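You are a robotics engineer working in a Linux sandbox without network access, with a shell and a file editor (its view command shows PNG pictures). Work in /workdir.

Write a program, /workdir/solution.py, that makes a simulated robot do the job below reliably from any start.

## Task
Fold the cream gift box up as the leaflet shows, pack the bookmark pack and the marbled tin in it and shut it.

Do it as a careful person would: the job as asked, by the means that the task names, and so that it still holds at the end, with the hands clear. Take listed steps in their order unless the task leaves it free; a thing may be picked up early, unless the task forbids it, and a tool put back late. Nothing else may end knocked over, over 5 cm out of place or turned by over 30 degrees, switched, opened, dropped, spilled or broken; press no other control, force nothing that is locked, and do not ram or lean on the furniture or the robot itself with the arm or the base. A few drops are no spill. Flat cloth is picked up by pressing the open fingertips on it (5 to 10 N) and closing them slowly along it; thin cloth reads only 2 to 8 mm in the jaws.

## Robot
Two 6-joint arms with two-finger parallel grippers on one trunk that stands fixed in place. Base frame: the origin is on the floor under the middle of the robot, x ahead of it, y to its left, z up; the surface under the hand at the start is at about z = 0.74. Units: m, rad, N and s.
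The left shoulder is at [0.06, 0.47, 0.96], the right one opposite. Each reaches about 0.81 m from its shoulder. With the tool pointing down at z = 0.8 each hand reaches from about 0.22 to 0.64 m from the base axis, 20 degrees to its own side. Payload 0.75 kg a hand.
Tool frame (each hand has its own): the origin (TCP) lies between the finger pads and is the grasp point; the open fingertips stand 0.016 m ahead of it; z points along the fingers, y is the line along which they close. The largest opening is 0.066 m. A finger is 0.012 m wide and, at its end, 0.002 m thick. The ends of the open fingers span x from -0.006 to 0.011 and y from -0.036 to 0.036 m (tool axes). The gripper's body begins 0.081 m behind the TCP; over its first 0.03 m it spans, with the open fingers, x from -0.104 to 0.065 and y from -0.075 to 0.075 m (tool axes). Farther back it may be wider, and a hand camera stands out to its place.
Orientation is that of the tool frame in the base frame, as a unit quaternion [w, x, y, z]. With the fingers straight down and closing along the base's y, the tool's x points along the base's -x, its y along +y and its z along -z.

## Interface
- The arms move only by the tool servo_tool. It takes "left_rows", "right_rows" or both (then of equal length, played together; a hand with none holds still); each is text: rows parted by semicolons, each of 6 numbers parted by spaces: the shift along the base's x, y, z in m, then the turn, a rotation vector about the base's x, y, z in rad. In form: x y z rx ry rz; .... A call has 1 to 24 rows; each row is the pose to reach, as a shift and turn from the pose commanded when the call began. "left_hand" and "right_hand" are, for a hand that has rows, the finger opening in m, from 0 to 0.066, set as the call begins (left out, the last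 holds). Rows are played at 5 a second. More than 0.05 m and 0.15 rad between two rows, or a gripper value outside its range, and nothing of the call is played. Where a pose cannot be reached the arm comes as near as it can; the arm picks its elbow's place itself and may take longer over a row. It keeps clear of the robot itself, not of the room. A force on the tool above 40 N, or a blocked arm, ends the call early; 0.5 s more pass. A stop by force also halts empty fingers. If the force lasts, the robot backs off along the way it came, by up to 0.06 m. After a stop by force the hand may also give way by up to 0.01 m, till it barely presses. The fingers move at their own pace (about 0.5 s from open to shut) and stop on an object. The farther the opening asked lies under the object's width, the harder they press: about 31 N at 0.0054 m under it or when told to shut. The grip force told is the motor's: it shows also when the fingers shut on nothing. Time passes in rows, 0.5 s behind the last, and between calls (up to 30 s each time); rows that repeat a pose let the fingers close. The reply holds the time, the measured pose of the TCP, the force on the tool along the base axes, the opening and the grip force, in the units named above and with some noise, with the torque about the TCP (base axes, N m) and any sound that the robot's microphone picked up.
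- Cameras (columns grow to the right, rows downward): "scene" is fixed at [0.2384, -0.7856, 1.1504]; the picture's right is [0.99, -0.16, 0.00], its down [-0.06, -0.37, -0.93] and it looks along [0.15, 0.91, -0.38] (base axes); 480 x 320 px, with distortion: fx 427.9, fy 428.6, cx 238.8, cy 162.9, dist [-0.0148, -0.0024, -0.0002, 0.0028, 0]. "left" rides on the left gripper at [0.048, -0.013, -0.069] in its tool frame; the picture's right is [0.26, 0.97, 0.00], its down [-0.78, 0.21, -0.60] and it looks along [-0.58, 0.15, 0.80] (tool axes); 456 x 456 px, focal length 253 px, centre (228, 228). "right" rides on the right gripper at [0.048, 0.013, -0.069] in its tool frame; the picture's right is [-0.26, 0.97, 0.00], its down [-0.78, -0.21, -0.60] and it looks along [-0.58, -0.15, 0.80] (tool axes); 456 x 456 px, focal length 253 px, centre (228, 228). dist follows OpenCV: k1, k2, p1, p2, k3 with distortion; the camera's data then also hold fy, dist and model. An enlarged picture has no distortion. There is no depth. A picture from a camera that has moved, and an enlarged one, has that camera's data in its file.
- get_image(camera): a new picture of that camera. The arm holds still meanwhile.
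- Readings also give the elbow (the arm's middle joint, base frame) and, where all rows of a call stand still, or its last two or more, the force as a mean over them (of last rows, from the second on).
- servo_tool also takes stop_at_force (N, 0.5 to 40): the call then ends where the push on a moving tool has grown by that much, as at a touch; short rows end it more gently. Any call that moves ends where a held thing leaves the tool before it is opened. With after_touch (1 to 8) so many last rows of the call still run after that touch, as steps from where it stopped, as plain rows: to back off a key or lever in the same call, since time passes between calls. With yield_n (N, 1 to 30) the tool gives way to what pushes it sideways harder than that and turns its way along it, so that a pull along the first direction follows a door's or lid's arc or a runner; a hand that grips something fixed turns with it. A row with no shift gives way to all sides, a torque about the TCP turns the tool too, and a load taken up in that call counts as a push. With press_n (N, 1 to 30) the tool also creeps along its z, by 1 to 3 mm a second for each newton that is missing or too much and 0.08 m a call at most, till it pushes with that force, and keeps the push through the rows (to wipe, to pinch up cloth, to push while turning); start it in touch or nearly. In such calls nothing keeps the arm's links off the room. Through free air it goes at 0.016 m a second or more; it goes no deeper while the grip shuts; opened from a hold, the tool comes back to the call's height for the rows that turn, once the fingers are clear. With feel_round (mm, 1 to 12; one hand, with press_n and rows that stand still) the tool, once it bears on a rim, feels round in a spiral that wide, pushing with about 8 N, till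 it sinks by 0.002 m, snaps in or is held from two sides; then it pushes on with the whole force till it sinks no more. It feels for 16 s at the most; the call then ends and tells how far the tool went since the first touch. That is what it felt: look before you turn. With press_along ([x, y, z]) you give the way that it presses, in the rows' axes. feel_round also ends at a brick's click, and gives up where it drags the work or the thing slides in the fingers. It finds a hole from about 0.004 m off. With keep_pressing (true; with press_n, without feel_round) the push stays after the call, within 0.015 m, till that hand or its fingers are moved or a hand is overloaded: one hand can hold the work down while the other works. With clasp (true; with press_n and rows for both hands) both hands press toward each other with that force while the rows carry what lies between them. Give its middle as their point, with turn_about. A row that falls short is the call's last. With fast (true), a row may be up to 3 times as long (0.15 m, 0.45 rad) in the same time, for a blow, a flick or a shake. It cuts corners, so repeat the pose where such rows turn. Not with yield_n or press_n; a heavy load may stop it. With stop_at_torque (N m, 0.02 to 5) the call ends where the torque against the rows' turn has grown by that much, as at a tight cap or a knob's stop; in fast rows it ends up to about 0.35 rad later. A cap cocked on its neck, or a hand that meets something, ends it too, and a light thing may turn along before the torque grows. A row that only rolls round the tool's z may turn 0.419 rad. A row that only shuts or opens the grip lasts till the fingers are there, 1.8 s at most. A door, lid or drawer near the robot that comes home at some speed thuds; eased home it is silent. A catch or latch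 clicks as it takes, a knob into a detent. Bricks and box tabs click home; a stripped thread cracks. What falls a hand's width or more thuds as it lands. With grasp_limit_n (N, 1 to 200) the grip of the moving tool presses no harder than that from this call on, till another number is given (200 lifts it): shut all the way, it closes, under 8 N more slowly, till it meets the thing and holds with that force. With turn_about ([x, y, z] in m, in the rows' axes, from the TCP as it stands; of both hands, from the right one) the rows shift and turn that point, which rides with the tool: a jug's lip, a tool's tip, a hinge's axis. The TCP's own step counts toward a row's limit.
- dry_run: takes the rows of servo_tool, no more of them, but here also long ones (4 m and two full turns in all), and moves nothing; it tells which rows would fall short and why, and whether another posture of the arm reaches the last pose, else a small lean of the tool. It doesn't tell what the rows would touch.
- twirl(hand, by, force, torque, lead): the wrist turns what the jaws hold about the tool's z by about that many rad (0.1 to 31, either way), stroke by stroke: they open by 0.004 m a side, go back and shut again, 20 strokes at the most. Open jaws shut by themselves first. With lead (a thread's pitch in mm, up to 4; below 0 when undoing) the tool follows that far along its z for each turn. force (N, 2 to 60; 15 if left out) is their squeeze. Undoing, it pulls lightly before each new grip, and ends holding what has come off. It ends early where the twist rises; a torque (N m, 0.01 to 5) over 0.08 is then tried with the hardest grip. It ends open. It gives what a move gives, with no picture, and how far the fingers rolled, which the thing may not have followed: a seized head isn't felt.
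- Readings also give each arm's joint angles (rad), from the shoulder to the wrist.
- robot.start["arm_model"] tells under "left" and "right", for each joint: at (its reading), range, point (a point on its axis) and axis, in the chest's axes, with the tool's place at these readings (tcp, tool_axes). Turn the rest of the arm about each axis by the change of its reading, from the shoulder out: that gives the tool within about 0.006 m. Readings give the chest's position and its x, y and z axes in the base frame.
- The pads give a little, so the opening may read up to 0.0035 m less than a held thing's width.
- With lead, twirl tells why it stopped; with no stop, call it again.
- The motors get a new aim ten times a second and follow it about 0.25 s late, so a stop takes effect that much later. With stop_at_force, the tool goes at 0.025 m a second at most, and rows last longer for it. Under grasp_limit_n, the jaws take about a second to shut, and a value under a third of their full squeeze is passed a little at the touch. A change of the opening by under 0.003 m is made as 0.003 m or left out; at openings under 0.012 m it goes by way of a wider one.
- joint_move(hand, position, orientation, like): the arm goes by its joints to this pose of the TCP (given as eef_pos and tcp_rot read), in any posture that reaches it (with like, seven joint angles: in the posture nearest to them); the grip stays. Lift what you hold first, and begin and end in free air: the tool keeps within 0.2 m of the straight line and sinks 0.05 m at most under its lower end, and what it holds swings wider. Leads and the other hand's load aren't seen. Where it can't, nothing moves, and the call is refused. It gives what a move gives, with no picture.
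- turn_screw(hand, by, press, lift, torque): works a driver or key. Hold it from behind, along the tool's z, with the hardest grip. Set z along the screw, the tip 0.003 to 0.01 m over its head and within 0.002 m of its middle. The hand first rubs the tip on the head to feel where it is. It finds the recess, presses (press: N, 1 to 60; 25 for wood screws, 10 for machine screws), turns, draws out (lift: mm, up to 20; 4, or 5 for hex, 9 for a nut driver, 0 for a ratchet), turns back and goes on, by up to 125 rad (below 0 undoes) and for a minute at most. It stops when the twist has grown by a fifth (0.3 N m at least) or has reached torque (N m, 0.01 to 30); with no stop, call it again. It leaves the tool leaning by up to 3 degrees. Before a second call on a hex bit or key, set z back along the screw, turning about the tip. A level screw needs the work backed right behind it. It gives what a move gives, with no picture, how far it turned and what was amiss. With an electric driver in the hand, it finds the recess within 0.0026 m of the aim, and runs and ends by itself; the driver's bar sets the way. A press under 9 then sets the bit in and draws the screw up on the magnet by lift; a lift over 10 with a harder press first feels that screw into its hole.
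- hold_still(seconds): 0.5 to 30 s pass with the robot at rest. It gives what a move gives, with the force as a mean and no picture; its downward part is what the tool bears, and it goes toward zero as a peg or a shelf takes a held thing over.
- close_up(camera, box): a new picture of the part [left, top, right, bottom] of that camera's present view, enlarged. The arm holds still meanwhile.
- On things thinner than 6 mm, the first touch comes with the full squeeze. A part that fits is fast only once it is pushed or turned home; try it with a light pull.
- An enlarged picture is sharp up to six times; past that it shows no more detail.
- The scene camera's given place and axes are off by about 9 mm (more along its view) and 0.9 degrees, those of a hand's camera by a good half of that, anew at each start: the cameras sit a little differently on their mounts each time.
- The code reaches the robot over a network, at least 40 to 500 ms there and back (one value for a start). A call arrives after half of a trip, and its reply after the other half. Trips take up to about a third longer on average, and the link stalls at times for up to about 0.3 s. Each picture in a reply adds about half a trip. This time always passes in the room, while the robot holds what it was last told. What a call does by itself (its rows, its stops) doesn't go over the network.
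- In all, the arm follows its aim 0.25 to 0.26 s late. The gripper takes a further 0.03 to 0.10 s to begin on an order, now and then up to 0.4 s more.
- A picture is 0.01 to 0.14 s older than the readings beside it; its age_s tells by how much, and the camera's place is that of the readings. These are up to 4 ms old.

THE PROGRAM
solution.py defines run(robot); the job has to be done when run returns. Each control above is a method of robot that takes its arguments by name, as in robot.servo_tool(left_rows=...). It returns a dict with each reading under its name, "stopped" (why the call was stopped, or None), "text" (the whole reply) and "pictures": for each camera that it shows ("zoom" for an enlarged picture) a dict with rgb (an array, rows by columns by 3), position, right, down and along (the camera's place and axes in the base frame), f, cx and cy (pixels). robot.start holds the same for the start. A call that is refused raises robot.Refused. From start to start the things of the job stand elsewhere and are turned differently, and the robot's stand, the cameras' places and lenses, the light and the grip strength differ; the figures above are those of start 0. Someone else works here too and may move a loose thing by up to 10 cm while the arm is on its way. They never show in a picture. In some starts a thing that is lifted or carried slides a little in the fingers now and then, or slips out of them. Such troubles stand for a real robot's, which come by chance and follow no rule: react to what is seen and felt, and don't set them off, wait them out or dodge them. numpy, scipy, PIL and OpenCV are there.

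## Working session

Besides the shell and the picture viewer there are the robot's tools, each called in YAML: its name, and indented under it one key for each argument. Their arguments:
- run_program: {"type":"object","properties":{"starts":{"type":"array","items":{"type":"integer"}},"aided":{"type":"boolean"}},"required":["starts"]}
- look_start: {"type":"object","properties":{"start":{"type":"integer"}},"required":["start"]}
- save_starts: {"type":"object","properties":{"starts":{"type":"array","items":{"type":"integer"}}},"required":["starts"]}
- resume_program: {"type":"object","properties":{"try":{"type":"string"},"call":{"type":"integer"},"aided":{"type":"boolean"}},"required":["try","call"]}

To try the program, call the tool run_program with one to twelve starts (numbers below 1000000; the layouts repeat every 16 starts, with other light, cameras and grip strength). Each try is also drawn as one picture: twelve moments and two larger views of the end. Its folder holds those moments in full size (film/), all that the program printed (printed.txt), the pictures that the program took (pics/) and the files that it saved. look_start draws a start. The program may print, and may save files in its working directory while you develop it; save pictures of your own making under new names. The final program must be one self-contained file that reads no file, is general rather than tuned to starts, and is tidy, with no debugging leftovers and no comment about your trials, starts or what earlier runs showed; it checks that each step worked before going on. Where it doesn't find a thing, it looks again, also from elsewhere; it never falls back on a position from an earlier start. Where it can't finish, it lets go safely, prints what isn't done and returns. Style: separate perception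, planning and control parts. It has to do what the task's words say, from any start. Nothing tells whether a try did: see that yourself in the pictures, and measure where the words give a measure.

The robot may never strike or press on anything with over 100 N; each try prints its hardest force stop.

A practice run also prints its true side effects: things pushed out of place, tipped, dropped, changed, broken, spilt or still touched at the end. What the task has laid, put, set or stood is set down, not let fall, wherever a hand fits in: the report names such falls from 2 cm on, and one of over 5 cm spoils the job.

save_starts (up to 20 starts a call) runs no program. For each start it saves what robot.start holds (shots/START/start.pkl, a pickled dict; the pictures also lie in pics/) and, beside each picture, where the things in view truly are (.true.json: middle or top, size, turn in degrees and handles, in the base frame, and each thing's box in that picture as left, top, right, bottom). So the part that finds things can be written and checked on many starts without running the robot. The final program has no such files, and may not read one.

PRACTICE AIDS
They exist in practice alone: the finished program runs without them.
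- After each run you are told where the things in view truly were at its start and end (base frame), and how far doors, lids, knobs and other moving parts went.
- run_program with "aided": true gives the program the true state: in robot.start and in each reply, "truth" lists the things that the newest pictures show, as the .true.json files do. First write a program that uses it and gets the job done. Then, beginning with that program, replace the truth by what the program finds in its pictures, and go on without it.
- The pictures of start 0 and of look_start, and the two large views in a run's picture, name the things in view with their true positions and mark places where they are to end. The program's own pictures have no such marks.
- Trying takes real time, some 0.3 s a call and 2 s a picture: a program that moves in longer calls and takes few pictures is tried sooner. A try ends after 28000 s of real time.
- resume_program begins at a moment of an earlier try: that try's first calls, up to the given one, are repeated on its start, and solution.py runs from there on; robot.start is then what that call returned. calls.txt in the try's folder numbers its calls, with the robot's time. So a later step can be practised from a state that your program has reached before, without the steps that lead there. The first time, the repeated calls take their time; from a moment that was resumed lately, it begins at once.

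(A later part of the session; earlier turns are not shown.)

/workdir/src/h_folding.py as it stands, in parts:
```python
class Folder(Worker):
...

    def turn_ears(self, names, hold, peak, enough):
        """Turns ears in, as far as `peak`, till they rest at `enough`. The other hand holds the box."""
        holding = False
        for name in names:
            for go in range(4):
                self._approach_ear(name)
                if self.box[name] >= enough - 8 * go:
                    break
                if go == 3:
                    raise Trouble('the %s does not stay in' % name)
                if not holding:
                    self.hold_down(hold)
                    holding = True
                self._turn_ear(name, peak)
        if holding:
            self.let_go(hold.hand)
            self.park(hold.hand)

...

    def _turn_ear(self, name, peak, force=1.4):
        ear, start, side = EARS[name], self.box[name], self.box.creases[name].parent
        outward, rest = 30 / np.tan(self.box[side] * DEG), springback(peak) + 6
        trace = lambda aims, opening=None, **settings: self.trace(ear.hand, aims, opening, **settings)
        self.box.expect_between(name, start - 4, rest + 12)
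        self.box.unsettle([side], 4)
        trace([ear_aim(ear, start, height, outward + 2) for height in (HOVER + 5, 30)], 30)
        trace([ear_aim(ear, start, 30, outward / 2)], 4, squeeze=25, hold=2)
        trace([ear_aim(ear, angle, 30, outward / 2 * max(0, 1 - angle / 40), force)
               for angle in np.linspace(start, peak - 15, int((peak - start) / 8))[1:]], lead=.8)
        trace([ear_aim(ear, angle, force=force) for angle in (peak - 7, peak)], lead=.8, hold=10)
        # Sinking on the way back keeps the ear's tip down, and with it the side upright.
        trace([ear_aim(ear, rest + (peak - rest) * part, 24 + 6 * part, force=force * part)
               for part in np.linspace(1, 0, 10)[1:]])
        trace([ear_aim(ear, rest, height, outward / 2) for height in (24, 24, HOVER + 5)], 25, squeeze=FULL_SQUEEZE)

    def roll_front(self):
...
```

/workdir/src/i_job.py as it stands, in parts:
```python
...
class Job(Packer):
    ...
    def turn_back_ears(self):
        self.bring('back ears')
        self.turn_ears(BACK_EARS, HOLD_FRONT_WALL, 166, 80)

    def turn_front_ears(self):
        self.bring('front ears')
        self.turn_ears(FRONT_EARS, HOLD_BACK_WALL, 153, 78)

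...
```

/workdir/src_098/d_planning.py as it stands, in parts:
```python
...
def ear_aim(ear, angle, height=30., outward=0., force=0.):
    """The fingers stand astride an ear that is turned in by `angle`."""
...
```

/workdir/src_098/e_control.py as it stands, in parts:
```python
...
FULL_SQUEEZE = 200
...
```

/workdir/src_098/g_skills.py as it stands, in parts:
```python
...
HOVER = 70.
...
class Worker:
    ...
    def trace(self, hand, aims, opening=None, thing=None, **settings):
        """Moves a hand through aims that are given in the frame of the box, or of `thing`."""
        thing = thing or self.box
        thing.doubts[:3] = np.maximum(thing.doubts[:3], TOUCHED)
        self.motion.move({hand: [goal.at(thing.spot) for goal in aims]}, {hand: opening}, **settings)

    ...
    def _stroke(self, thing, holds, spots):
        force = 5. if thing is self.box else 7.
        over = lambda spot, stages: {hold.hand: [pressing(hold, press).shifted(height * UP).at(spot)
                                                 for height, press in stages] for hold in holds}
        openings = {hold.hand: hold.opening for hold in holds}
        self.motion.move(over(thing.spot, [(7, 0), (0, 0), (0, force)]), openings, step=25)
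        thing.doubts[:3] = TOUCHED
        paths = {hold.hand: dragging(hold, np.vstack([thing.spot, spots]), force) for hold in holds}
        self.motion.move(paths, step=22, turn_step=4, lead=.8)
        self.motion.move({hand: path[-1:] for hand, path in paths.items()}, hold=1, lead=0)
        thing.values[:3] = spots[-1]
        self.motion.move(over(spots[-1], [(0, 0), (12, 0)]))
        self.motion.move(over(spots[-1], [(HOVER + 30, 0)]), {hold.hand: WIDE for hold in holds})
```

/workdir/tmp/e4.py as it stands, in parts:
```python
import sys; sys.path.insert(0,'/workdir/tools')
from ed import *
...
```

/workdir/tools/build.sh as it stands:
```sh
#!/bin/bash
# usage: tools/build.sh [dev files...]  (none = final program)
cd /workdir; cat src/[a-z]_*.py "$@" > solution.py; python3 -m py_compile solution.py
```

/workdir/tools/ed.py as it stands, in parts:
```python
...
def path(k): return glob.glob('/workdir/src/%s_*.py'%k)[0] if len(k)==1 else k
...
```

```bash
cd /workdir && tools/lg.sh 099_start159 46 148 170; grep -n "def box_stroke" -A62 src_098/d_planning.py
```

```text
46 t70 R n4 [240.6 -126. 296.7] m[3.6 -6.9 -6.5] w66.1 F[-8. -14. -7.] g0 | 
47 t71 R n3 [238.9 -120.5 274.1] m[1.9 -1.4 -7.1] w66.1 F[12. 18. 8.] g0 | 
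49 t82 R n5 [111.9 -207.4 223.9] m[-1.4 1.3 1.9] w66.1 F[4. 7. 2.] g0 | 
50 t83 R n3 [111.7 -207. 202.7] m[-1.6 1.7 2.7] w66.1 F[-0. 1. 4.] g0 | 
51 t84 L n4 [-59.5 209.4 99.9] m[0.5 -0.6 4.9] w66.1 F[-7. 3. 2.] g0 | 
52 t85 L n3 [-60. 209.6 74.6] m[-0. -0.4 1.6] w66.1 F[1. -0. 4.] g0 | 
LOOK 53 l box ok=1 q=0.80 n=84 tries=1 cpu0.3 spot [318.7 -32.7 -25.7] d[0.2 0.1 0.] bias [-0.2 -0. 0.3] err [0.6 3.3 0.2]
54 t87 R n4 [56.7 -136. 100.3] m[-3.3 4. 4.4] w66.1 F[0. 1. 3.] g0 | 
55 t88 R n3 [56.6 -136.4 76.9] m[-3.4 3.6 3.] w66.1 F[-1. 1. 4.] g0 | 
56 t90 L n5 [-60.5 210. 3.3] m[-0.5 -0. 0.3] w15.8 F[1. 2. 13.] g0 R n5 [62.8 -141.2 4.3] m[2.8 -1.2 0.4] w15.7 F[1. -2. 8.] g0 | 
57 t91 L n13 [-81.2 241.6 5.2] m[74.4 -108.2 2.2] w15.7 F[-7. 2. 4.] g0 R n13 [73.8 -94.2 4.4] m[-30.4 -180.6 0.4] w15.7 F[1. 10. -0.] g0 | 
STOP 57 row 5 (right hand): 40 N (the readings are from after the stop); 
58 t92 L n1 [-85.2 241.4 5.5] m[-4. -0.1 -3.8] w15.7 F[-2. 0. -3.] g0 | 
59 t94 L n5 [-82.5 240.4 49.5] m[-0.8 -1.4 -4.7] w29.7 F[0. 1. -7.] g0 | 
60 t95 L n4 [-82.6 240.1 135.7] m[-0.9 -1.6 -4.3] w29.7 F[1. -1. -5.] g0 | 
61 t96 R n1 [71.7 -99.5 4.4] m[-2.1 -5.2 -4.] w15.7 F[1. 8. -7.] g0 | 
62 t98 R n5 [63. -110. 47.] m[-1.8 -5. -4.1] w29.7 F[2. 9. -6.] g0 | 
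63 t99 R n4 [63. -106.1 135.9] m[-1.9 -1.1 -4.1] w29.7 F[-1. -0. -6.] g0 | 
64 t101 L n3 [-122.6 277.3 216.8] m[-1.6 -0.4 -5.2] w65.7 F[9. -2. -0.] g0 | 
65 t102 L n3 [-122.4 277.2 195.8] m[-1.4 -0.6 -4.2] w65.7 F[-0. -1. 4.] g0 | 
66 t104 R n4 [115. -210.3 221.3] m[1.9 -1.4 -0.7] w65.7 F[0. 1. -5.] g0 | 
67 t105 R n3 [113.4 -212.1 200.4] m[0.3 -3.2 0.4] w65.7 F[1. 1. 4.] g0 | 
68 t107 L n4 [-60. 209.7 96.8] m[-0. -0.3 1.8] w65.7 F[-7. 2. 1.] g0 | 
69 t108 L n3 [-61. 207.9 72.6] m[-1. -2.1 -0.4] w65.7 F[1. -0. 4.] g0 | 
LOOK 70 l box ok=1 q=0.62 n=87 tries=1 cpu0.3 spot [332.2 -1.3 -19.9] d[13.6 31.4 5.8] bias [-0.1 -0.2 0.] err [0.2 1.2 0.2]
71 t110 L n1 [-41.8 179.1 75.] m[-1.1 -1.7 -2.] w65.7 F[1. -1. -6.] g0 | 
72 t111 L n5 [-43.8 180.2 121.7] m[-3.1 -0.6 -0.3] w65.7 F[1. -0. -6.] g0 | 
73 t112 L n2 [-42. 179.4 139.1] m[-1.4 -1.4 -0.9] w65.7 F[1. -1. -7.] g0 | 
74 t114 L n4 [-95.8 256.5 221.4] m[-1.3 2.2 -0.6] w65.7 F[8. -3. 0.] g0 | 
75 t115 L n3 [-95.4 256.9 197.9] m[-0.9 2.6 -2.1] w65.7 F[1. 1. 4.] g0 | 
76 t117 L n3 [-58.1 211. 96.5] m[1.9 1. 1.5] w65.7 F[-5. 3. 0.] g0 | 
77 t118 L n3 [-60.9 210.7 73.] m[-0.9 0.7 0.] w65.7 F[2. 0. 3.] g0 | 
LOOK 78 l box ok=1 q=0.84 n=83 tries=1 cpu0.3 spot [332.1 0.2 -20.2] d[-0.1 1.5 -0.3] bias [-0.1 -0. 0.5] err [0.1 2.8 -0.1]
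79 t120 R n4 [57.9 -141.2 94.2] m[-2.1 -1.2 -1.7] w65.7 F[1. 1. 4.] g0 | 
80 t121 R n3 [58.9 -141.4 73.8] m[-1.1 -1.4 -0.1] w65.7 F[1. 2. 4.] g0 | 
81 t123 L n5 [-61.3 210.8 3.3] m[-1.3 0.8 0.3] w16.4 F[-1. 1. 11.] g0 R n5 [56.6 -142.9 4.3] m[-3.4 -2.9 0.4] w15.8 F[-1. 1. 12.] g0 | 
82 t124 L n10 [-65.3 219.5 5.9] m[57.6 -108. 2.9] w16.4 F[-7. 2. 3.] g0 R n10 [61.7 -128.9 4.4] m[-49. -169.4 0.5] w15.7 F[3. 10. -2.] g0 | 
STOP 82 row 3 (right hand): 40 N (the readings are from after the stop); 
83 t125 L n1 [-68.5 220.4 5.8] m[-3.2 0.9 -4.1] w16.4 F[4. -2. -5.] g0 | 
84 t127 L n5 [-65.5 219.7 50.6] m[0.3 0.1 -4.3] w30.4 F[1. 0. -7.] g0 | 
85 t128 L n4 [-63.8 218.8 136.5] m[2. -0.7 -3.5] w30.4 F[1. -0. -5.] g0 | 
86 t129 R n1 [59.5 -133.8 4.2] m[-2.2 -4.9 -4.3] w15.8 F[2. 8. -6.] g0 | 
87 t130 R n5 [51.6 -143.4 47.8] m[-0.8 -4.7 -3.6] w29.9 F[3. 8. -6.] g0 | 
88 t132 R n4 [49.4 -142.4 137.3] m[-3.1 -3.7 -2.7] w29.9 F[-1. 2. -6.] g0 | 
89 t133 L n3 [-96. 247.8 218.6] m[-0.8 -4.6 -3.4] w66.1 F[0. -0. -4.] g0 | 
90 t135 L n3 [-97.3 248.2 195.9] m[-2.1 -4.2 -4.1] w66.1 F[1. -1. 3.] g0 | 
91 t136 R n4 [90.8 -258. 216.7] m[-0.6 -3.7 -5.3] w65.9 F[1. -0. -5.] g0 | 
92 t137 R n3 [90.3 -257.2 198.9] m[-1.1 -2.9 -1.1] w65.9 F[1. 0. 4.] g0 | 
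93 t140 L n3 [-59. 207.3 98.2] m[1. -2.7 3.2] w66.1 F[-6. 3. 1.] g0 | 
94 t141 L n3 [-61.9 208.4 73.5] m[-1.9 -1.6 0.5] w66.1 F[1. -1. 4.] g0 | 
LOOK 95 l box ok=1 q=0.85 n=83 tries=1 cpu0.4 spot [334.4 9.7 -18.6] d[2.2 9.4 1.6] bias [-0.1 -0. 0.6] err [-0.2 2.7 -0.]
96 t143 R n4 [58.9 -142.7 96.4] m[-1.1 -2.7 0.4] w65.9 F[0. 1. 4.] g0 | 
97 t144 R n3 [60.6 -141.1 75.4] m[0.6 -1.1 1.5] w65.9 F[0. 2. 5.] g0 | 
98 t146 L n5 [-59.9 211.9 3.5] m[0.1 1.9 0.5] w15.8 F[-3. 2. 17.] g0 R n5 [59.2 -140.9 4.1] m[-0.8 -0.9 0.2] w16.6 F[-1. -3. 11.] g0 | 
99 t147 L n10 [-73.5 246.1 5.3] m[39.3 -75. 2.3] w15.8 F[-6. 2. 3.] g0 R n10 [77.1 -87. 4.5] m[-35.6 -114.8 0.5] w16.4 F[3. 10. 0.] g0 | 
STOP 99 row 6 (right hand): 40 N (the readings are from after the stop); 
100 t148 L n1 [-75.6 246.3 5.6] m[-2.2 0.1 -3.7] w15.8 F[5. -3. -6.] g0 | 
101 t150 L n5 [-74.6 246.3 50.9] m[-0.4 0. -3.4] w29.9 F[1. 0. -7.] g0 | 
102 t151 L n4 [-74. 246.2 137.4] m[0.2 -0.1 -2.6] w29.9 F[1. -1. -6.] g0 | 
103 t152 R n1 [75.8 -92.7 4.3] m[-1.3 -5.6 -4.2] w16.4 F[3. 10. -7.] g0 | 
104 t154 R n6 [68.9 -105.7 45.4] m[0.4 -7.8 -5.9] w30.4 F[3. 9. -7.] g0 | 
105 t155 R n4 [69.4 -102.7 134.8] m[0.8 -4.8 -5.2] w30.4 F[-0. -0. -5.] g0 | 
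106 t157 L n3 [-88.7 243.6 221.1] m[-1.4 -1.7 -0.9] w65.9 F[1. 0. -4.] g0 | 
107 t158 L n3 [-88.1 243.1 198.1] m[-0.9 -2.2 -1.9] w65.9 F[1. -1. 4.] g0 | 
108 t160 R n5 [82.4 -267. 216.5] m[-2.8 -0.5 -5.5] w66.1 F[5. 8. 1.] g0 | 
109 t161 R n3 [83.3 -269.4 199.1] m[-1.8 -3. -0.9] w66.1 F[1. 1. 5.] g0 | 
110 t163 L n3 [-57.3 211.3 93.1] m[2.7 1.3 -1.9] w65.9 F[1. -0. 3.] g0 | 
111 t164 L n3 [-60.2 210.5 71.2] m[-0.2 0.5 -1.8] w65.9 F[2. -0. 4.] g0 | 
LOOK 112 l box ok=0 q=0.23 n=98 tries=1 cpu0.3 spot [349.1 27.9 -13.] d[14.7 18.3 5.6] bias [-0.1 -0. 0.6] err [-3.7 -13.3 0.3]
113 t166 L n5 [-39.3 163.5 205.] m[0. 3. -1.6] w65.9 F[0. -1. -5.] g0 | 
114 t168 L n3 [-41. 163.1 184.6] m[-1.7 2.7 0.1] w65.9 F[1. -0. 4.] g0 | 
LOOK 115 l box ok=1 q=0.85 n=129 tries=1 cpu1.2 spot [350.6 43.5 -13.2] d[16.2 33.8 5.4] bias [-0.1 -0.3 0.1] err [-2.2 2.3 0.1]
116 t170 L n4 [-70.4 219. 222.4] m[1.5 3.3 0.4] w65.9 F[9. -3. 0.] g0 | 
117 t172 L n3 [-71. 218.5 200.4] m[0.8 2.7 0.4] w65.9 F[1. -1. 4.] g0 | 
118 t174 L n5 [-1.6 50.3 98.2] m[-1.6 0.3 2.3] w65.9 F[-7. 5. 2.] g0 | 
119 t175 L n3 [-0.9 50.9 74.7] m[-0.9 0.9 0.7] w65.9 F[1. -1. 3.] g0 | 
LOOK 120 l box ok=1 q=0.87 n=102 tries=1 cpu0.3 spot [353.6 45. -13.3] d[3. 1.4 -0.1] bias [-0. 0. -0.5] err [0.8 3.7 0.]
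121 t177 L n5 [-0.7 49.7 4.4] m[-0.7 -0.3 0.5] w59.9 F[0. 0. 12.] g0 | 
122 t179 L n6 [12.2 119.1 4.5] m[-2.8 -12.2 0.6] w60.1 F[3. -8. 10.] g1 | 
123 t180 L n2 [15.5 130.1 4.4] m[0.5 -1.2 0.5] w60.1 F[1. -7. 12.] g1 | 
124 t181 L n2 [1.4 48.5 14.7] m[1.4 -1.5 -1.2] w59.9 F[1. -1. -6.] g0 | 
125 t182 L n3 [-0.7 48.8 101.8] m[-0.7 -1.2 -2.1] w65.9 F[1. -1. -5.] g0 | 
LOOK 126 l box ok=1 q=0.84 n=117 tries=1 cpu0.3 spot [383.4 112. -13.6] d[-3.5 -8.7 -0.4] bias [0.2 0.7 -0.8] err [0.7 4.5 -0.1]
127 t184 L n5 [-88.3 139.8 224.9] m[0.9 -1.2 2.9] w65.9 F[0. -1. -5.] g0 | 
128 t185 L n3 [-89.5 142.1 200.9] m[-0.3 1.1 0.9] w65.9 F[0. -0. 4.] g0 | 
129 t188 R n7 [14.3 -46.5 260.3] m[-3.7 -4.1 2.] w66.1 F[-7. -13. -4.] g0 | 
130 t189 R n6 [-13.7 -47.5 224.3] m[1.1 -3.2 0.9] w66.1 F[1. 1. 4.] g0 | 
SIGHT 131 r True [381.3 110.5 -13.5] [382.8 107.5 -13.6]
132 t195 R n21 [-204.7 -166.9 217.6] m[2.5 -0.5 -3.] w66.1 F[-4. 9. -2.] g0 | 
133 t196 R n5 [-198.6 -152.2 252.4] m[1.9 -0.5 0.2] w66.1 F[-2. 1. -6.] g0 | 
SIGHT 134 r True [381.7 110.1 -13.4] [382.8 107.5 -13.6]
135 t202 R n21 [-40.6 -218.8 251.9] m[1.2 -0.1 -0.9] w66.1 F[2. 1. 2.] g0 | 
136 t203 R n5 [-67.7 -225.4 250.8] m[2.3 -0.9 -1.4] w66.1 F[4. 8. -2.] g0 | 
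SIGHT 137 r True [381.9 109.8 -13.4] [382.6 107.5 -13.6]
138 t206 R n7 [33.2 -378.9 222.] m[-4.6 2.6 0.] w66.1 F[-5. -5. -2.] g0 | 
139 t207 R n3 [38.1 -379.2 201.1] m[0.3 2.3 1.1] w66.1 F[0. 1. 4.] g0 | 
140 t209 L n5 [12.8 29.8 271.5] m[-0.5 -2.3 1.9] w65.9 F[-14. 6. -6.] g0 | 
141 t210 L n5 [14. 57.3 245.5] m[0.7 -0.9 0.9] w65.9 F[-2. 1. 1.] g0 | 
SIGHT 142 l True [381.9 110. -13.4] [382.8 107.5 -13.6]
143 t213 L n7 [-118.6 175.1 170.7] m[-0.1 1.8 -2.] w65.9 F[7. 2. -3.] g0 | 
144 t214 L n4 [-97.7 172.3 190.1] m[2.7 1.4 -0.8] w65.9 F[0. 1. -6.] g0 | 
SIGHT 145 l True [381.7 109.9 -13.4] [382.8 107.4 -13.5]
146 t220 L n19 [-151.8 66.1 188.9] m[0.4 1.8 -3.7] w65.9 F[-1. -1. 4.] g0 | 
147 t221 L n5 [-147.4 91.7 191.5] m[1.3 -0.6 0.6] w65.9 F[4. -7. -2.] g0 | 
SIGHT 148 l True [382.4 109.4 -13.4] [382.6 107.5 -13.6]
366:def box_stroke(box, goal, ground, others):
367-    """The holds and the spots for sliding the box toward `goal`. It turns under two hands only."""
368-    middle, end = (to_world(spot, BLANK_MIDDLE)[0, :2] for spot in (box.spot, goal))
369-    turn = wrapped(goal[2] - box.spot[2])
370-    if abs(turn) > SLIGHT_TURN:
371-        for place in (end, (end + middle) / 2, middle):
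372-            spots = route(box.spot, place - middle, turn, BLANK_MIDDLE)
373-            holds, count = two_handed_stroke(turning_holds(box), spots, ground)
374-            if count == len(spots) and (abs(turn) < 20 or not crowding(box, spots[1:], ground, others)):
375-                return holds, spots[1:]
376-        place, turn = turning_place(box, turn, ground, others)
377-        if np.linalg.norm(place - middle) > 30:
378-            end = place
379-        else:
380-            spots = route(box.spot, place - middle, turn, BLANK_MIDDLE)
381-            holds, count = two_handed_stroke(turning_holds(box), spots, ground)
382-            if count > 1:
383-                return holds, spots[1:count]
384-    spots = route(box.spot, end - middle, 0, BLANK_MIDDLE)
385-    holds, count = one_handed_stroke(shifting_holds(box), spots, ground)
386-    return holds, spots[1:count]
387-
388-
389-def item_stroke(item, goal, ground):
390-    spots = route(item.spot, goal[:2] - item.spot[:2], wrapped(goal[2] - item.spot[2]), np.zeros(3))
391-    holds, count = one_handed_stroke(drag_holds(['right'], [(0, 0, item.height + 1)], 24, (-20, 0, 20)), spots, ground)
392-    return holds, spots[1:count]
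393-
394-
395-def is_in_the_way(item):
396-    """Whether an item lies where the blank or the hands need the room."""
397-    x, y, _ = to_world(item.spot, item.corners()).T
398-    return np.any((y > -188) & (y < 420) & (x < 600))
399-
400-
401-def is_in_box(item, box):
402-    return np.all(abs(to_local(box.spot, to_world(item.spot, [0, 0, 0])[0])[:2]) < [HALF_WIDTH, HALF_DEPTH])
403-
404-
405-def outline_in(box, item):
406-    return to_local(box.spot, to_world(item.spot, item.corners()))[:, :2]
407-
408-
409-def room_for(item, box, items):
410-    """The corners of the part of the box that an item may take. The first leaves room for the second."""
411-    first, second = items
412-    low, high = INSIDE.copy()
413-    if item is first:
414-        high[0] -= second.width + 15
415-    else:
416-        low[0] = outline_in(box, first)[:, 0].max()
417-    return np.array([low, high])
418-
419-
420-def is_packed(item, box, items):
421-    low, high = room_for(item, box, items)
422-    outline = outline_in(box, item)
423-    return np.all(outline > low - 1) and np.all(outline < high + 1)
424-
425-
426-def parking_spot(item, ground, things):
427-    """A free spot for an item, to the right of the work and within easy reach."""
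428-    spots = grid(range(300, 521, 15), range(-380, -244, 15), [0.])
```

```bash
cd /workdir && cat dev/conf.py; grep -n "def move" -A75 src/e_control.py; grep -n "def dragging" -A22 src/d_planning.py; sed -n 44,52p runs/099_start159/calls.txt | cut -c1-160
```

```text
RESUME=None; UNTIL=7; TRIES=12; CHEAT=False; LOUD=False
143:    def move(self, paths, openings=None, step=35., turn_step=8.4, hold=0, squeeze=None, lead=None,
144-             fast=False, carrying=False):
145-        """Takes hands through their lists of aims, and stays at the last for `hold` rows.
146-        With `lead`, that part of what a fingertip then misses is added to its next aims."""
147-        steps, last = [], {hand: self.arms[hand].goal for hand in paths}
148-        for k in range(max(map(len, paths.values()))):
149-            following = {hand: path[min(k, len(path) - 1)] for hand, path in paths.items()}
150-            steps += subdivided(last, following, step, turn_step)
151-            last = following
152-        settings = {hand + '_hand': float(np.clip(opening, 0, WIDE)) / 1000
153-                    for hand, opening in (openings or {}).items() if opening is not None}
154-        settings.update({'grasp_limit_n': squeeze} if squeeze else {}, **{'fast': True} if fast else {})
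155-        for hand in paths:
156-            self.arms[hand].trim *= lead is not None
157-        steps += [last] * hold
158-        while steps:
159-            steps = self._play(steps, settings, carrying)
160-        for hand in paths:
161-            arm = self.arms[hand]
162-            arm.trim = np.clip(arm.trim + (lead or 0) * (last[hand].tip - arm.pose.tip), -12, 12)
163-
164-    def _play(self, steps, settings, carrying):
165-        """Plays steps till they end or the robot cuts a call short, and returns those left over."""
166-        arms = [self.arms[hand] for hand in steps[0]]
167-        limits = (148, 25.2) if settings.get('fast') else (49, 8.5)
168-        rows, owners, states, commands = [], [], [], [{arm.hand: arm.command for arm in arms}]
169-        for k, goals in enumerate(steps):
170-            commands.append({arm.hand: arm.command_for(goals[arm.hand]) for arm in arms})
171-            rows += subdivided(*commands[-2:], *limits)
172-            owners += [k] * (len(rows) - len(owners))
173-            states.append({arm.hand: (goals[arm.hand], arm.due, arm.run, arm.signs) for arm in arms})
174-        for first in range(0, len(rows), ROWS_PER_CALL):
175-            chunk = rows[first:first + ROWS_PER_CALL]
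176-            texts = {arm.hand + '_rows': ';'.join(self._row(arm.command, row[arm.hand]) for row in chunk)
177-                     for arm in arms}
178-            reply = self.call('servo_tool', **texts, **settings)
179-            cut = reply['stopped'] or ' '.join(re.findall(r'\w+ hand out of reach.*', reply['text']))
180-            row = first + min(int(re.search(r'row (\d+)|$', cut).group(1) or len(chunk)), len(chunk)) - 1
181-            for arm in arms:
182-                arm.command = rows[row][arm.hand]
183-                arm.goal, arm.due, arm.run, arm.signs = states[owners[row]][arm.hand]
184-            if reply['stopped']:
185-                return self._resume(steps[owners[row]:], reply['stopped'], carrying)
186-            if cut:
187-                for arm in arms:
188-                    if arm.hand + ' hand out of reach' in cut:
189-                        arm.fall_short(commands[owners[row] + 1][arm.hand])
190-                return steps[owners[row] + 1:]
191-        return []
192-
193-    def _resume(self, steps, stop, carrying):
194-        """The steps to go on with after a stop, at which the robot drops both arms' commands."""
195-        pressing_hands = {hand: arm.goal for hand, arm in self.arms.items() if arm.goal.force.any()}
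196-        for arm in self.arms.values():
197-            arm.anchor()
198-        if carrying or 'left the tool' not in stop:
199-            raise Trouble(stop)
200-        return [{**pressing_hands, **goals} for goals in steps]
201-
202-    @staticmethod
203-    def _row(origin, command):
204-        numbers = np.r_[(command.tcp - origin.tcp) / 1000, rotvec(command.turn @ origin.turn.T)]
205-        return ' '.join('%.5f' % number for number in numbers)
206-
207-    def travel(self, hand, goal, floor, opening, signs=None):
208-        """Brings a free hand to its aim, keeping above `floor` on the way. It arrives slowly:
209-        from above, or with the joints turning as `signs` says."""
210-        arm, end = self.arms[hand], goal.raised(22)
211-        if signs is not None:
212-            end = aim_of_tool(*tool_pose(hand, joints_for(hand, goal.tcp, goal.turn) - .035 * signs))
213-        start, over = (pose.raised(max(0, floor - pose.tip[2])) for pose in (arm.goal, end))
214-        path = [start] + swing(hand, start, over, .3)
215-        if end.tip[2] < floor:
216-            path += [over, end]
217-        self.move({hand: path}, {hand: opening}, step=75, turn_step=25, squeeze=FULL_SQUEEZE, fast=True)
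218-        before = arm.joints
44:def dragging(hold, spots, force, friction=.5):
45-    """Aims that press on a thing and overcome its friction on the table, from the second spot on."""
46-    ways = unit(np.diff(to_world(spots, hold.point)[:, 0], axis=0))
47-    return [aim(to_world(spot, hold.point)[0], frame_of(spot)[0] @ hold.turn, push=force * (friction * way - UP))
48-            for spot, way in zip(spots[1:], ways)]
49-
50-
51-def springback(peak):
52-    """The angle at which a crease comes to rest after it was folded to `peak`."""
53-    return max(0., .56 * (peak - 12))
54-
55-
56-def claw_aim(site, inset, roll, opening, height=0., press=0., pull=0.):
57-    """One finger stands on the card, `inset` from the crease. The other lies beyond the free
58-    edge, and lifts it as the hand rolls."""
59-    outward = np.array(site.outward)
60-    point = [*(site.point - inset * outward), height + 2.5 + 2 * sind(max(roll, 0))]
61-    return aim(point, hand_turn(abs(outward), -roll * outward), -outward.sum() * opening / 2,
62-               [*(-pull * outward), -press])
63-
64-
65-def claw_opening(length, height, standing, roll):
66-    """The opening at which a rolled claw holds a panel whose edge began at `height`."""
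44 68.6 s servo_tool
45 68.7 s get_image
46 70.1 s servo_tool
47 71.3 s servo_tool
48 71.4 s get_image
49 81.5 s servo_tool
50 82.7 s servo_tool
51 84.1 s servo_tool
52 85.3 s servo_tool
```

```bash
cd /workdir && sed -i 's/self.motion.move(paths, step=22, turn_step=4, lead=.8)/self.motion.move(paths, step=14, turn_step=2.6, lead=.8)/' src/g_skills.py && echo "RESUME=('099_start159',2); UNTIL=3; TRIES=12; CHEAT=False; LOUD=False" > dev/conf.py && tools/build.sh dev/h1.py && grep -n "def route" -A10 src/d_planning.py
```

```text
278:def route(start, shift, turn, pivot):
279-    """Spots along which a thing's point `pivot` shifts, and the thing turns about it."""
280-    parts = np.linspace(0, 1, 2 + int(max(np.linalg.norm(shift) / 15, abs(turn) / 3.5)))
281-    yaws = start[2] + turn * parts
282-    path = to_world(start, pivot)[0, :2] + np.outer(parts, shift)
283-    return np.c_[path - (about(2, yaws * DEG) @ pivot)[:, :2], yaws]
284-
285-
286-def crowding(box, spots, ground, others):
287-    """By how much the box lacks room at the spots, all told."""
288-    points = to_world(spots, box.corners())
```

resume_program:
  try: "099_start159"
  call: 48
  aided: true

```text
start 159: the program ran to its end; ended at 133 s after 38 calls; force stops 0; side effects: none; picture: runs/101_start159/film.png
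truly, at the start (base frame, m): cream gift box middle [0.318, -0.036, 0.741], turned -26.0 degrees; bookmark pack middle [0.537, -0.243, 0.749], turned -124.0 degrees; cream gift box inside top [0.319, -0.034, 0.743], turned -26.0 degrees; marbled tin middle [0.398, -0.278, 0.75], turned -24.0 degrees; cream gift box back wall middle [0.357, 0.046, 0.741], turned to -0.0 degrees (shut 90.0, open 0.0); cream gift box lid middle [0.394, 0.122, 0.741], turned to -0.0 degrees (shut 90.0, open 0.0); cream gift box left back ear middle [0.254, 0.095, 0.741], turned to 0.0 degrees (shut 90.0, open 0.0); cream gift box right back ear middle [0.461, -0.005, 0.741], turned to 0.0 degrees (shut 90.0, open 0.0); cream gift box left side middle [0.214, 0.014, 0.741], turned to 0.0 degrees (shut 90.0, open 0.0); cream gift box right side middle [0.422, -0.086, 0.741], turned to 0.0 degrees (shut 90.0, open 0.0); cream gift box left lid wing middle [0.301, 0.17, 0.741], turned to 0.0 degrees (shut 90.0, open 0.0); cream gift box right lid wing middle [0.49, 0.079, 0.741], turned to 0.0 degrees (shut 90.0, open 0.0); cream gift box front wall middle [0.279, -0.117, 0.741], turned to -0.0 degrees (shut 90.0, open 0.0); cream gift box lid flap middle [0.429, 0.195, 0.741], turned to 0.0 degrees (shut 90.0, open 0.0); cream gift box wall top middle [0.267, -0.141, 0.741], turned to -0.0 degrees (shut 90.0, open 0.0); cream gift box right front ear middle [0.382, -0.169, 0.741], turned to -0.0 degrees (shut 90.0, open 0.0)
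truly, at the end (base frame, m): cream gift box middle [0.393, 0.13, 0.742], turned -1.0 degrees; bookmark pack middle [0.537, -0.243, 0.749], turned -124.0 degrees; cream gift box inside top [0.393, 0.132, 0.743], turned -1.0 degrees; marbled tin middle [0.398, -0.278, 0.75], turned -24.0 degrees; cream gift box left back ear middle [0.28, 0.221, 0.742], turned to 0.0 degrees (shut 90.0, open 0.0); cream gift box left side middle [0.278, 0.131, 0.742], turned to 0.1 degrees (shut 90.0, open 0.0); cream gift box left lid wing middle [0.291, 0.309, 0.742], turned to 0.2 degrees (shut 90.0, open 0.0); cream gift box back wall middle [0.395, 0.22, 0.741], turned to 0.0 degrees (shut 90.0, open 0.0); cream gift box left front ear middle [0.277, 0.039, 0.742], turned to 0.0 degrees (shut 90.0, open 0.0); cream gift box lid middle [0.396, 0.305, 0.741], turned to -0.0 degrees (shut 90.0, open 0.0); cream gift box front wall middle [0.392, 0.04, 0.742], turned to -0.0 degrees (shut 90.0, open 0.0); cream gift box lid flap middle [0.397, 0.386, 0.742], turned to 0.2 degrees (shut 90.0, open 0.0); cream gift box wall top middle [0.392, 0.013, 0.742], turned to -0.0 degrees (shut 90.0, open 0.0); cream gift box inner wall middle [0.392, -0.014, 0.741], turned to 0.0 degrees (shut 90.0, open 0.0); cream gift box right back ear middle [0.509, 0.218, 0.742], turned to 0.0 degrees (shut 90.0, open 0.0); cream gift box right side middle [0.509, 0.128, 0.742], turned to 0.1 degrees (shut 90.0, open 0.0)
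truly, parts that move: cream gift box back wall turns from 90 (shut) to 0 (open) degrees: -0 at the start, -0 to -0 on the way, 0 at the end; cream gift box lid turns from 90 (shut) to 0 (open) degrees: -0 at the start, -0 to -0 on the way, -0 at the end; cream gift box left back ear turns from 90 (shut) to 0 (open) degrees: 0 at the start, 0 to 0 on the way, 0 at the end; cream gift box right back ear turns from 90 (shut) to 0 (open) degrees: 0 at the start, 0 to 0 on the way, 0 at the end; cream gift box left side turns from 90 (shut) to 0 (open) degrees: 0 at the start, 0 to 0.1 on the way, 0.1 at the end; cream gift box right side turns from 90 (shut) to 0 (open) degrees: 0 at the start, 0 to 0.1 on the way, 0.1 at the end; cream gift box left lid wing turns from 90 (shut) to 0 (open) degrees: 0 at the start, 0 to 0.2 on the way, 0.2 at the end; cream gift box right lid wing turns from 90 (shut) to 0 (open) degrees: 0 at the start, 0 to 0.3 on the way, 0.3 at the end
2 ready @48-86 t132 [392.8 131.8  -0.6]
```

```bash
cd /workdir && grep -n "def ear_aim" -B16 -A16 src/d_planning.py; for r in 100_start149 100_start156 100_start158; do echo == $r; a=$(grep "== STEP 6" runs/$r/log.txt | awk '{print $NF}'); tools/lg.sh $r $a $((a+60)) 175 | grep -v "^LOOK" | awk '/ L n/ || / R n/' | sed -E 's/ g[0-9]+//; s/ (nbe|fbe|in|ri|fr)=[-0-9]+//g' | awk '{print}' | grep -E " w[0-9]\.| w1[0-9]\.| w2[0-9]\.| w3[0-9]\." ; done
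```

```text
54-
55-
56-def claw_aim(site, inset, roll, opening, height=0., press=0., pull=0.):
57-    """One finger stands on the card, `inset` from the crease. The other lies beyond the free
58-    edge, and lifts it as the hand rolls."""
59-    outward = np.array(site.outward)
60-    point = [*(site.point - inset * outward), height + 2.5 + 2 * sind(max(roll, 0))]
61-    return aim(point, hand_turn(abs(outward), -roll * outward), -outward.sum() * opening / 2,
62-               [*(-pull * outward), -press])
63-
64-
65-def claw_opening(length, height, standing, roll):
66-    """The opening at which a rolled claw holds a panel whose edge began at `height`."""
67-    return standing * cosd(roll) + np.sqrt(max(length ** 2 - (height + standing * sind(roll)) ** 2, 0))
68-
69-
70:def ear_aim(ear, angle, height=30., outward=0., force=0.):
71-    """The fingers stand astride an ear that is turned in by `angle`."""
72-    along = np.array([-ear.x * sind(angle), ear.y * cosd(angle)])
73-    ahead = np.array([-ear.x * cosd(max(angle, 0)), -ear.y * sind(max(angle, 0))])
74-    point = np.array([ear.x * (HALF_WIDTH + outward), ear.y * EAR_CREASE]) + 42 * along
75-    return aim([*point, height], hand_turn(ear.closing * ahead, along * (along @ ear.lean)),
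76-               push=[*(force * ahead), 0])
77-
78-
79-def midline_aim(point, lean, finger=0., push=(0, 0)):
80-    """An aim on the box's midline, given as (y, z), with the fingers closing along y."""
81-    return aim([0, *point], hand_turn((0, 1), (0, lean)), finger, [0, *push])
82-
83-
84-def strip_point(front, rim, inner, along, off=CARD / 2):
85-    """(y, z) of a point of the inner wall, `along` from its crease and `off` toward its outside."""
86-    total = front + rim + inner
== 100_start149
269 t456 R n3 [-95.3 -105.2 29.5] m[2.4 -0. -0.5] w29.9 F[1. 3. 4.] | ns=82
270 t457 R n3 [-91.6 -105.4 29.1] m[2.2 -0.2 -0.9] w5.8 F[-5. -8. 1.] | ns=82 nfe=2
271 t462 R n18 [-66.2 -30.1 30.6] m[-2.8 1.9 0.6] w5.8 F[-6. -13. 2.] | ns=83 nfe=141
272 t465 R n12 [-73.1 -24.7 29.9] m[-0.7 1.1 -0.1] w5.8 F[-4. -10. 2.] | ns=80 nfe=151 fs=85
273 t467 R n9 [-49.2 -65.9 23.5] m[0.5 1. -0.5] w5.8 F[7. 14. -5.] | ns=79 nfe=88
274 t469 R n4 [-49.7 -65.5 74.3] m[1.8 1.4 -0.7] w24.7 F[0. -1. -6.] | ns=79 nfe=84
275 t471 R n4 [-59.5 -90.7 98.] m[1.7 1.6 1.] w39.8 F[5. 12. -2.] | ns=79 nfe=84
276 t472 R n3 [-59.8 -93.6 74.8] m[1.4 -1.3 -0.2] w39.8 F[1. 2. 4.] | ns=79 nfe=84
278 t477 R n11 [96.8 -104.6 97.8] m[1.8 0.5 0.8] w39.8 F[-9. -8. 2.] | ns=79 fs=85 ffe=-5
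279 t478 R n3 [95.9 -104.7 77.3] m[0.9 0.4 2.3] w39.8 F[2. 2. 4.] | fs=85 ffe=-5
281 t480 R n3 [99.4 -104.5 31.7] m[0.2 0.5 1.7] w29.7 F[3. 2. 3.] | ns=79 fs=85 ffe=-5
282 t481 R n3 [96.1 -103.7 29.8] m[0. 1.4 -0.2] w5.6 F[12. 10. -6.] | ns=79 fs=85 ffe=-4
283 t487 R n24 [57.5 -36.3 31.4] m[-5.9 -4.3 1.4] w5.6 F[-11. -15. 2.] | ns=79 fs=83 ffe=124
284 t488 R n2 [64.6 -30. 32.9] m[1.2 2. 2.9] w5.6 F[-5. -7. 2.] | ns=79 fs=79 ffe=134
285 t492 R n13 [68.7 -24.4 27.3] m[-3.7 1.4 -2.7] w4.0 F[14. 18. -5.] | ns=79 fs=83 ffe=150
286 t494 R n10 [45.6 -63.2 24.2] m[-4.1 3.7 0.2] w4.0 F[7. 12. -4.] | ns=79 fs=89 ffe=91
287 t496 R n4 [51.3 -65.8 74.9] m[0.5 1. -0.1] w24.8 F[0. -1. -6.] | ns=79 fs=86 ffe=83
== 100_start156
248 t385 R n3 [-102.4 -106.6 30.2] m[-0.3 -1.8 0.2] w30.0 F[0. 1. 3.] | ns=84 nfe=-9
249 t386 R n3 [-98.8 -105.4 30.] m[-0. -0.6 0.] w8.4 F[-6. -8. 2.] | ns=84 nfe=-10
250 t390 R n19 [-65. -30.7 31.7] m[-1.6 1.3 1.7] w4.8 F[-6. -10. 3.] | ns=85 nfe=139
251 t393 R n12 [-72.6 -23.3 30.3] m[-0.2 2.5 0.3] w4.8 F[-1. -5. 2.] | ns=82 nfe=151 fs=86
252 t396 R n9 [-47.6 -67.1 22.7] m[2. -0.2 -1.3] w4.8 F[8. 9. -5.] | ns=81 nfe=86
253 t397 R n4 [-50.1 -68.7 74.5] m[1. -1.8 -0.5] w24.6 F[1. -0. -6.] | ns=81 nfe=84
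254 t399 R n4 [-61.6 -92.6 96.6] m[1.5 1.6 -0.4] w39.8 F[7. 10. -4.] | ns=81 nfe=84
255 t400 R n3 [-61.8 -94.6 76.7] m[1.3 -0.4 1.7] w39.8 F[1. 2. 3.] | ns=81 nfe=84
257 t404 R n11 [103.4 -104.1 98.9] m[0.4 -0.6 1.9] w39.8 F[-14. -9. -1.] | ns=81 fs=86 ffe=-17
258 t405 R n3 [104.3 -103.1 77.3] m[1.2 0.5 2.3] w39.8 F[0. 0. 2.] | fs=86 ffe=-17
260 t407 R n3 [107.3 -101.6 33.] m[1.1 2. 3.] w29.7 F[3. 1. 4.] | fs=86 ffe=-17
261 t408 R n3 [103.7 -102. 28.4] m[0.1 1.6 -1.6] w9.5 F[8. 6. -5.] | fs=86 ffe=-17
262 t413 R n20 [64.5 -29.4 32.] m[1.1 2.6 2.] w4.5 F[-16. -14. 2.] | fs=82 ffe=137
263 t416 R n13 [70.3 -26.7 26.8] m[-2.1 -0.9 -3.2] w3.9 F[7. 7. -5.] | fs=82 ffe=150
264 t419 R n10 [47. -64.1 22.9] m[-2.7 2.8 -1.1] w3.9 F[11. 11. -3.] | nfe=84 fs=89 ffe=90
265 t420 R n4 [48.5 -64.4 73.] m[-1.7 2.5 -2.] w24.9 F[1. 1. -6.] | nfe=84 fs=87 ffe=83
266 t422 R n5 [66.9 -95.8 96.7] m[1.5 0.2 -0.3] w39.8 F[10. 8. -3.] | fs=87 ffe=83
267 t423 R n3 [66.4 -96.5 76.2] m[1.1 -0.5 1.2] w39.8 F[2. 1. 4.] | fs=87 ffe=83
== 100_start158
262 t424 R n3 [-104.9 -103.1 33.] m[-0. 1.1 3.] w30.0 F[1. 1. 4.] | ns=86 nfe=-14
263 t425 R n3 [-100.3 -102.9 32.1] m[1.5 1.2 2.1] w12.4 F[-2. -3. 2.] | ns=86 nfe=-14
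264 t430 R n19 [-67. -29.2 31.2] m[-3.6 2.7 1.2] w5.1 F[-4. -11. 2.] | ns=85 nfe=140
265 t433 R n12 [-73.7 -23.6 30.4] m[-1.3 2.2 0.4] w4.1 F[-3. -6. 2.] | ns=85 nfe=152
266 t435 R n9 [-48.4 -67.5 22.7] m[1.2 -0.6 -1.3] w3.8 F[8. 10. -5.] | ns=85 nfe=85
267 t437 R n4 [-49.7 -67.6 73.9] m[1. -0.7 -1.1] w24.8 F[1. 1. -6.] | ns=85 nfe=84
268 t438 R n4 [-63.5 -93.8 96.5] m[1. 1.5 -0.5] w39.7 F[6. 10. -3.] | ns=85 nfe=84
269 t440 R n3 [-63.7 -94.5 75.7] m[0.7 0.8 0.7] w39.7 F[0. 1. 3.] | ns=85 nfe=84
271 t444 R n11 [92.6 -104.3 98.4] m[0.7 0.8 1.4] w39.7 F[-9. -6. 1.] | fs=81
272 t445 R n3 [92.1 -104.1 77.] m[0.3 1.1 2.] w39.7 F[1. 1. 3.] | fs=81
274 t447 R n3 [99.4 -106.3 31.3] m[1.7 -1.1 1.3] w29.7 F[1. -1. 3.] | fs=81
275 t448 R n3 [94.1 -105. 27.2] m[0.4 0.2 -2.8] w4.6 F[10. 8. -0.] | fs=82
276 t453 R n18 [64. -31. 31.9] m[0.6 0.9 1.9] w4.3 F[-9. -9. 3.] | nfe=84 fs=80 ffe=136
277 t457 R n13 [71.6 -25.2 27.1] m[-0.8 0.6 -2.9] w4.6 F[12. 14. -5.] | fs=81 ffe=149
278 t459 R n10 [49.1 -68.4 21.3] m[-0.6 -1.5 -2.7] w3.8 F[8. 12. -6.] | nfe=84 fs=82 ffe=84
279 t461 R n4 [52.1 -67.7 73.2] m[0.5 -0.8 -1.8] w24.6 F[1. 1. -5.] | nfe=84 fs=82 ffe=83
280 t462 R n4 [61.7 -92.9 96.2] m[0.6 -0.7 -0.8] w39.7 F[8. 9. -3.] | fs=82 ffe=83
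281 t464 R n3 [62.3 -93.2 75.3] m[1.1 -1. 0.3] w39.7 F[-0. 0. 3.] | fs=82 ffe=83
```

```bash
cd /workdir && grep "== STEP [56]" runs/100_start149/log.txt runs/100_start156/log.txt runs/099_start149/log.txt; python3 - <<'E'
import sys; sys.path.insert(0,'/workdir/tools'); from ed import *
sub('h','''    def turn_ears(self, names, hold, peak, enough):
        """Turns ears in, as far as `peak`, till they rest at `enough`. The other hand holds the box."""''','''    def turn_ears(self, names, hold, peak, low, enough):
        """Turns ears in, as far as `peak`, till they rest at `enough`. The other hand holds the box."""''')
sub('h','self._turn_ear(name, peak)','self._turn_ear(name, peak, low)')
sub('h','''    def _turn_ear(self, name, peak, force=1.4):
''','''    def _turn_ear(self, name, peak, low, force=1.4):
        """The fingertips sink to the height `low` on the way, where they lever less on the side."""
''')
sub('h','''        trace([ear_aim(ear, angle, 30, outward / 2 * max(0, 1 - angle / 40), force)
''','''        trace([ear_aim(ear, angle, np.interp(angle, (50, 110), (30, low)), outward / 2 * max(0, 1 - angle / 40), force)
''')
sub('h','''        trace([ear_aim(ear, angle, force=force) for angle in (peak - 7, peak)], lead=.8, hold=10)
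        # Sinking on the way back keeps the ear's tip down, and with it the side upright.
        trace([ear_aim(ear, rest + (peak - rest) * part, 24 + 6 * part, force=force * part)
               for part in np.linspace(1, 0, 10)[1:]])
        trace([ear_aim(ear, rest, height, outward / 2) for height in (24, 24, HOVER + 5)], 25, squeeze=FULL_SQUEEZE)
''','''        trace([ear_aim(ear, angle, low, force=force) for angle in (peak - 7, peak)], lead=.8, hold=10)
        trace([ear_aim(ear, rest + (peak - rest) * part, low, force=force * part) for part in np.linspace(1, 0, 10)[1:]])
        trace([ear_aim(ear, rest, height, outward / 2) for height in (low, low, HOVER + 5)], 25, squeeze=FULL_SQUEEZE)
''')
sub('i','HOLD_FRONT_WALL, 166, 80','HOLD_FRONT_WALL, 166, 30, 80')
sub('i','HOLD_BACK_WALL, 153, 78','HOLD_BACK_WALL, 153, 20, 78')
E
echo "RESUME=('100_start149',6); UNTIL=7; TRIES=12; CHEAT=False; LOUD=False" > dev/conf.py && tools/build.sh dev/h1.py
```

```text
runs/100_start149/log.txt:== STEP 5 turn the back ears in call 214
runs/100_start149/log.txt:== STEP 6 turn the front ears in call 260
runs/100_start156/log.txt:== STEP 5 turn the back ears in call 198
runs/100_start156/log.txt:== STEP 6 turn the front ears in call 230
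runs/099_start149/log.txt:== STEP 5 turn the back ears in call 213
runs/099_start149/log.txt:== STEP 6 turn the front ears in call 253
```

resume_program:
  try: "100_start149"
  call: 260
  aided: true

```text
start 149: the program ran to its end; ended at 515 s after 39 calls; force stops 0; side effects: none; picture: runs/102_start149/film.png
truly, at the start (base frame, m): cream gift box middle [0.522, 0.221, 0.741], turned -16.0 degrees; bookmark pack middle [0.48, -0.01, 0.749], turned -91.0 degrees; cream gift box inside top [0.523, 0.223, 0.743], turned -16.0 degrees; marbled tin middle [0.35, 0.049, 0.75], turned -18.0 degrees; cream gift box left back ear middle [0.436, 0.339, 0.741], turned to 0.0 degrees (shut 90.0, open 0.0); cream gift box left side middle [0.411, 0.252, 0.741], turned to 0.0 degrees (shut 90.0, open 0.0); cream gift box inner wall middle [0.484, 0.083, 0.741], turned to -0.0 degrees (shut 90.0, open 0.0); cream gift box left lid wing middle [0.469, 0.421, 0.741], turned to 0.0 degrees (shut 90.0, open 0.0); cream gift box left front ear middle [0.387, 0.163, 0.741], turned to -0.0 degrees (shut 90.0, open 0.0); cream gift box wall top middle [0.491, 0.109, 0.741], turned to -0.0 degrees (shut 90.0, open 0.0); cream gift box back wall middle [0.547, 0.308, 0.741], turned to -0.0 degrees (shut 90.0, open 0.0); cream gift box front wall middle [0.498, 0.134, 0.741], turned to -0.0 degrees (shut 90.0, open 0.0); cream gift box lid middle [0.569, 0.39, 0.741], turned to -0.0 degrees (shut 90.0, open 0.0); cream gift box right front ear middle [0.608, 0.102, 0.741], turned to -0.0 degrees (shut 90.0, open 0.0); cream gift box lid flap middle [0.591, 0.468, 0.741], turned to 0.0 degrees (shut 90.0, open 0.0); cream gift box right back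 ear middle [0.657, 0.277, 0.741], turned to 0.0 degrees (shut 90.0, open 0.0)
truly, at the end (base frame, m): cream gift box middle [0.381, 0.015, 0.742], turned -5.0 degrees; bookmark pack middle [0.406, -0.29, 0.749], turned -91.0 degrees; cream gift box inside top [0.381, 0.017, 0.743], turned -5.0 degrees; cream gift box right front ear middle [0.44, -0.058, 0.767], turned to 79.6 degrees (shut 90.0, open 0.0); cream gift box front wall middle [0.374, -0.075, 0.742], turned to 0.8 degrees (shut 90.0, open 0.0); cream gift box wall top middle [0.372, -0.102, 0.743], turned to 7.6 degrees (shut 90.0, open 0.0); cream gift box inner wall middle [0.37, -0.128, 0.746], turned to -0.6 degrees (shut 90.0, open 0.0); cream gift box right side middle [0.474, 0.007, 0.765], turned to 85.6 degrees (shut 90.0, open 0.0); cream gift box left front ear middle [0.309, -0.046, 0.77], turned to 84.7 degrees (shut 90.0, open 0.0); cream gift box right back ear middle [0.453, 0.074, 0.767], turned to 87.5 degrees (shut 90.0, open 0.0); cream gift box left side middle [0.285, 0.022, 0.765], turned to 79.4 degrees (shut 90.0, open 0.0); cream gift box left back ear middle [0.316, 0.083, 0.769], turned to 90.2 degrees (shut 90.0, open 0.0); cream gift box back wall middle [0.388, 0.105, 0.742], turned to -0.1 degrees (shut 90.0, open 0.0); cream gift box lid flap middle [0.401, 0.27, 0.742], turned to 0.2 degrees (shut 90.0, open 0.0); cream gift box left lid wing middle [0.291, 0.201, 0.742], turned to 0.4 degrees (shut 90.0, open 0.0); cream gift box lid middle [0.395, 0.19, 0.742], turned to 0.1 degrees (shut 90.0, open 0.0)
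truly, parts that move: cream gift box left back ear turns from 90 (shut) to 0 (open) degrees: 0 at the start, -12.4 to 160.7 on the way, 90.2 at the end; cream gift box left side turns from 90 (shut) to 0 (open) degrees: 0 at the start, 0 to 140.4 on the way, 79.4 at the end; cream gift box inner wall turns from 90 (shut) to 0 (open) degrees: -0 at the start, -1.4 to 14.8 on the way, -0.6 at the end; cream gift box left lid wing turns from 90 (shut) to 0 (open) degrees: 0 at the start, 0 to 0.4 on the way, 0.4 at the end; cream gift box left front ear turns from 90 (shut) to 0 (open) degrees: -0 at the start, -12.4 to 152.7 on the way, 84.7 at the end; cream gift box wall top turns from 90 (shut) to 0 (open) degrees: -0 at the start, -0.1 to 27.4 on the way, 7.6 at the end; cream gift box back wall turns from 90 (shut) to 0 (open) degrees: -0 at the start, -2.5 to 0.6 on the way, -0.1 at the end; cream gift box front wall turns from 90 (shut) to 0 (open) degrees: -0 at the start, -0.3 to 1.1 on the way, 0.8 at the end
6 in @260-299 t515 [382.6  12.2  -4.1] ri=8 ns=79 nfe=85 nbe=90 fs=86 ffe=80 fbe=88
```

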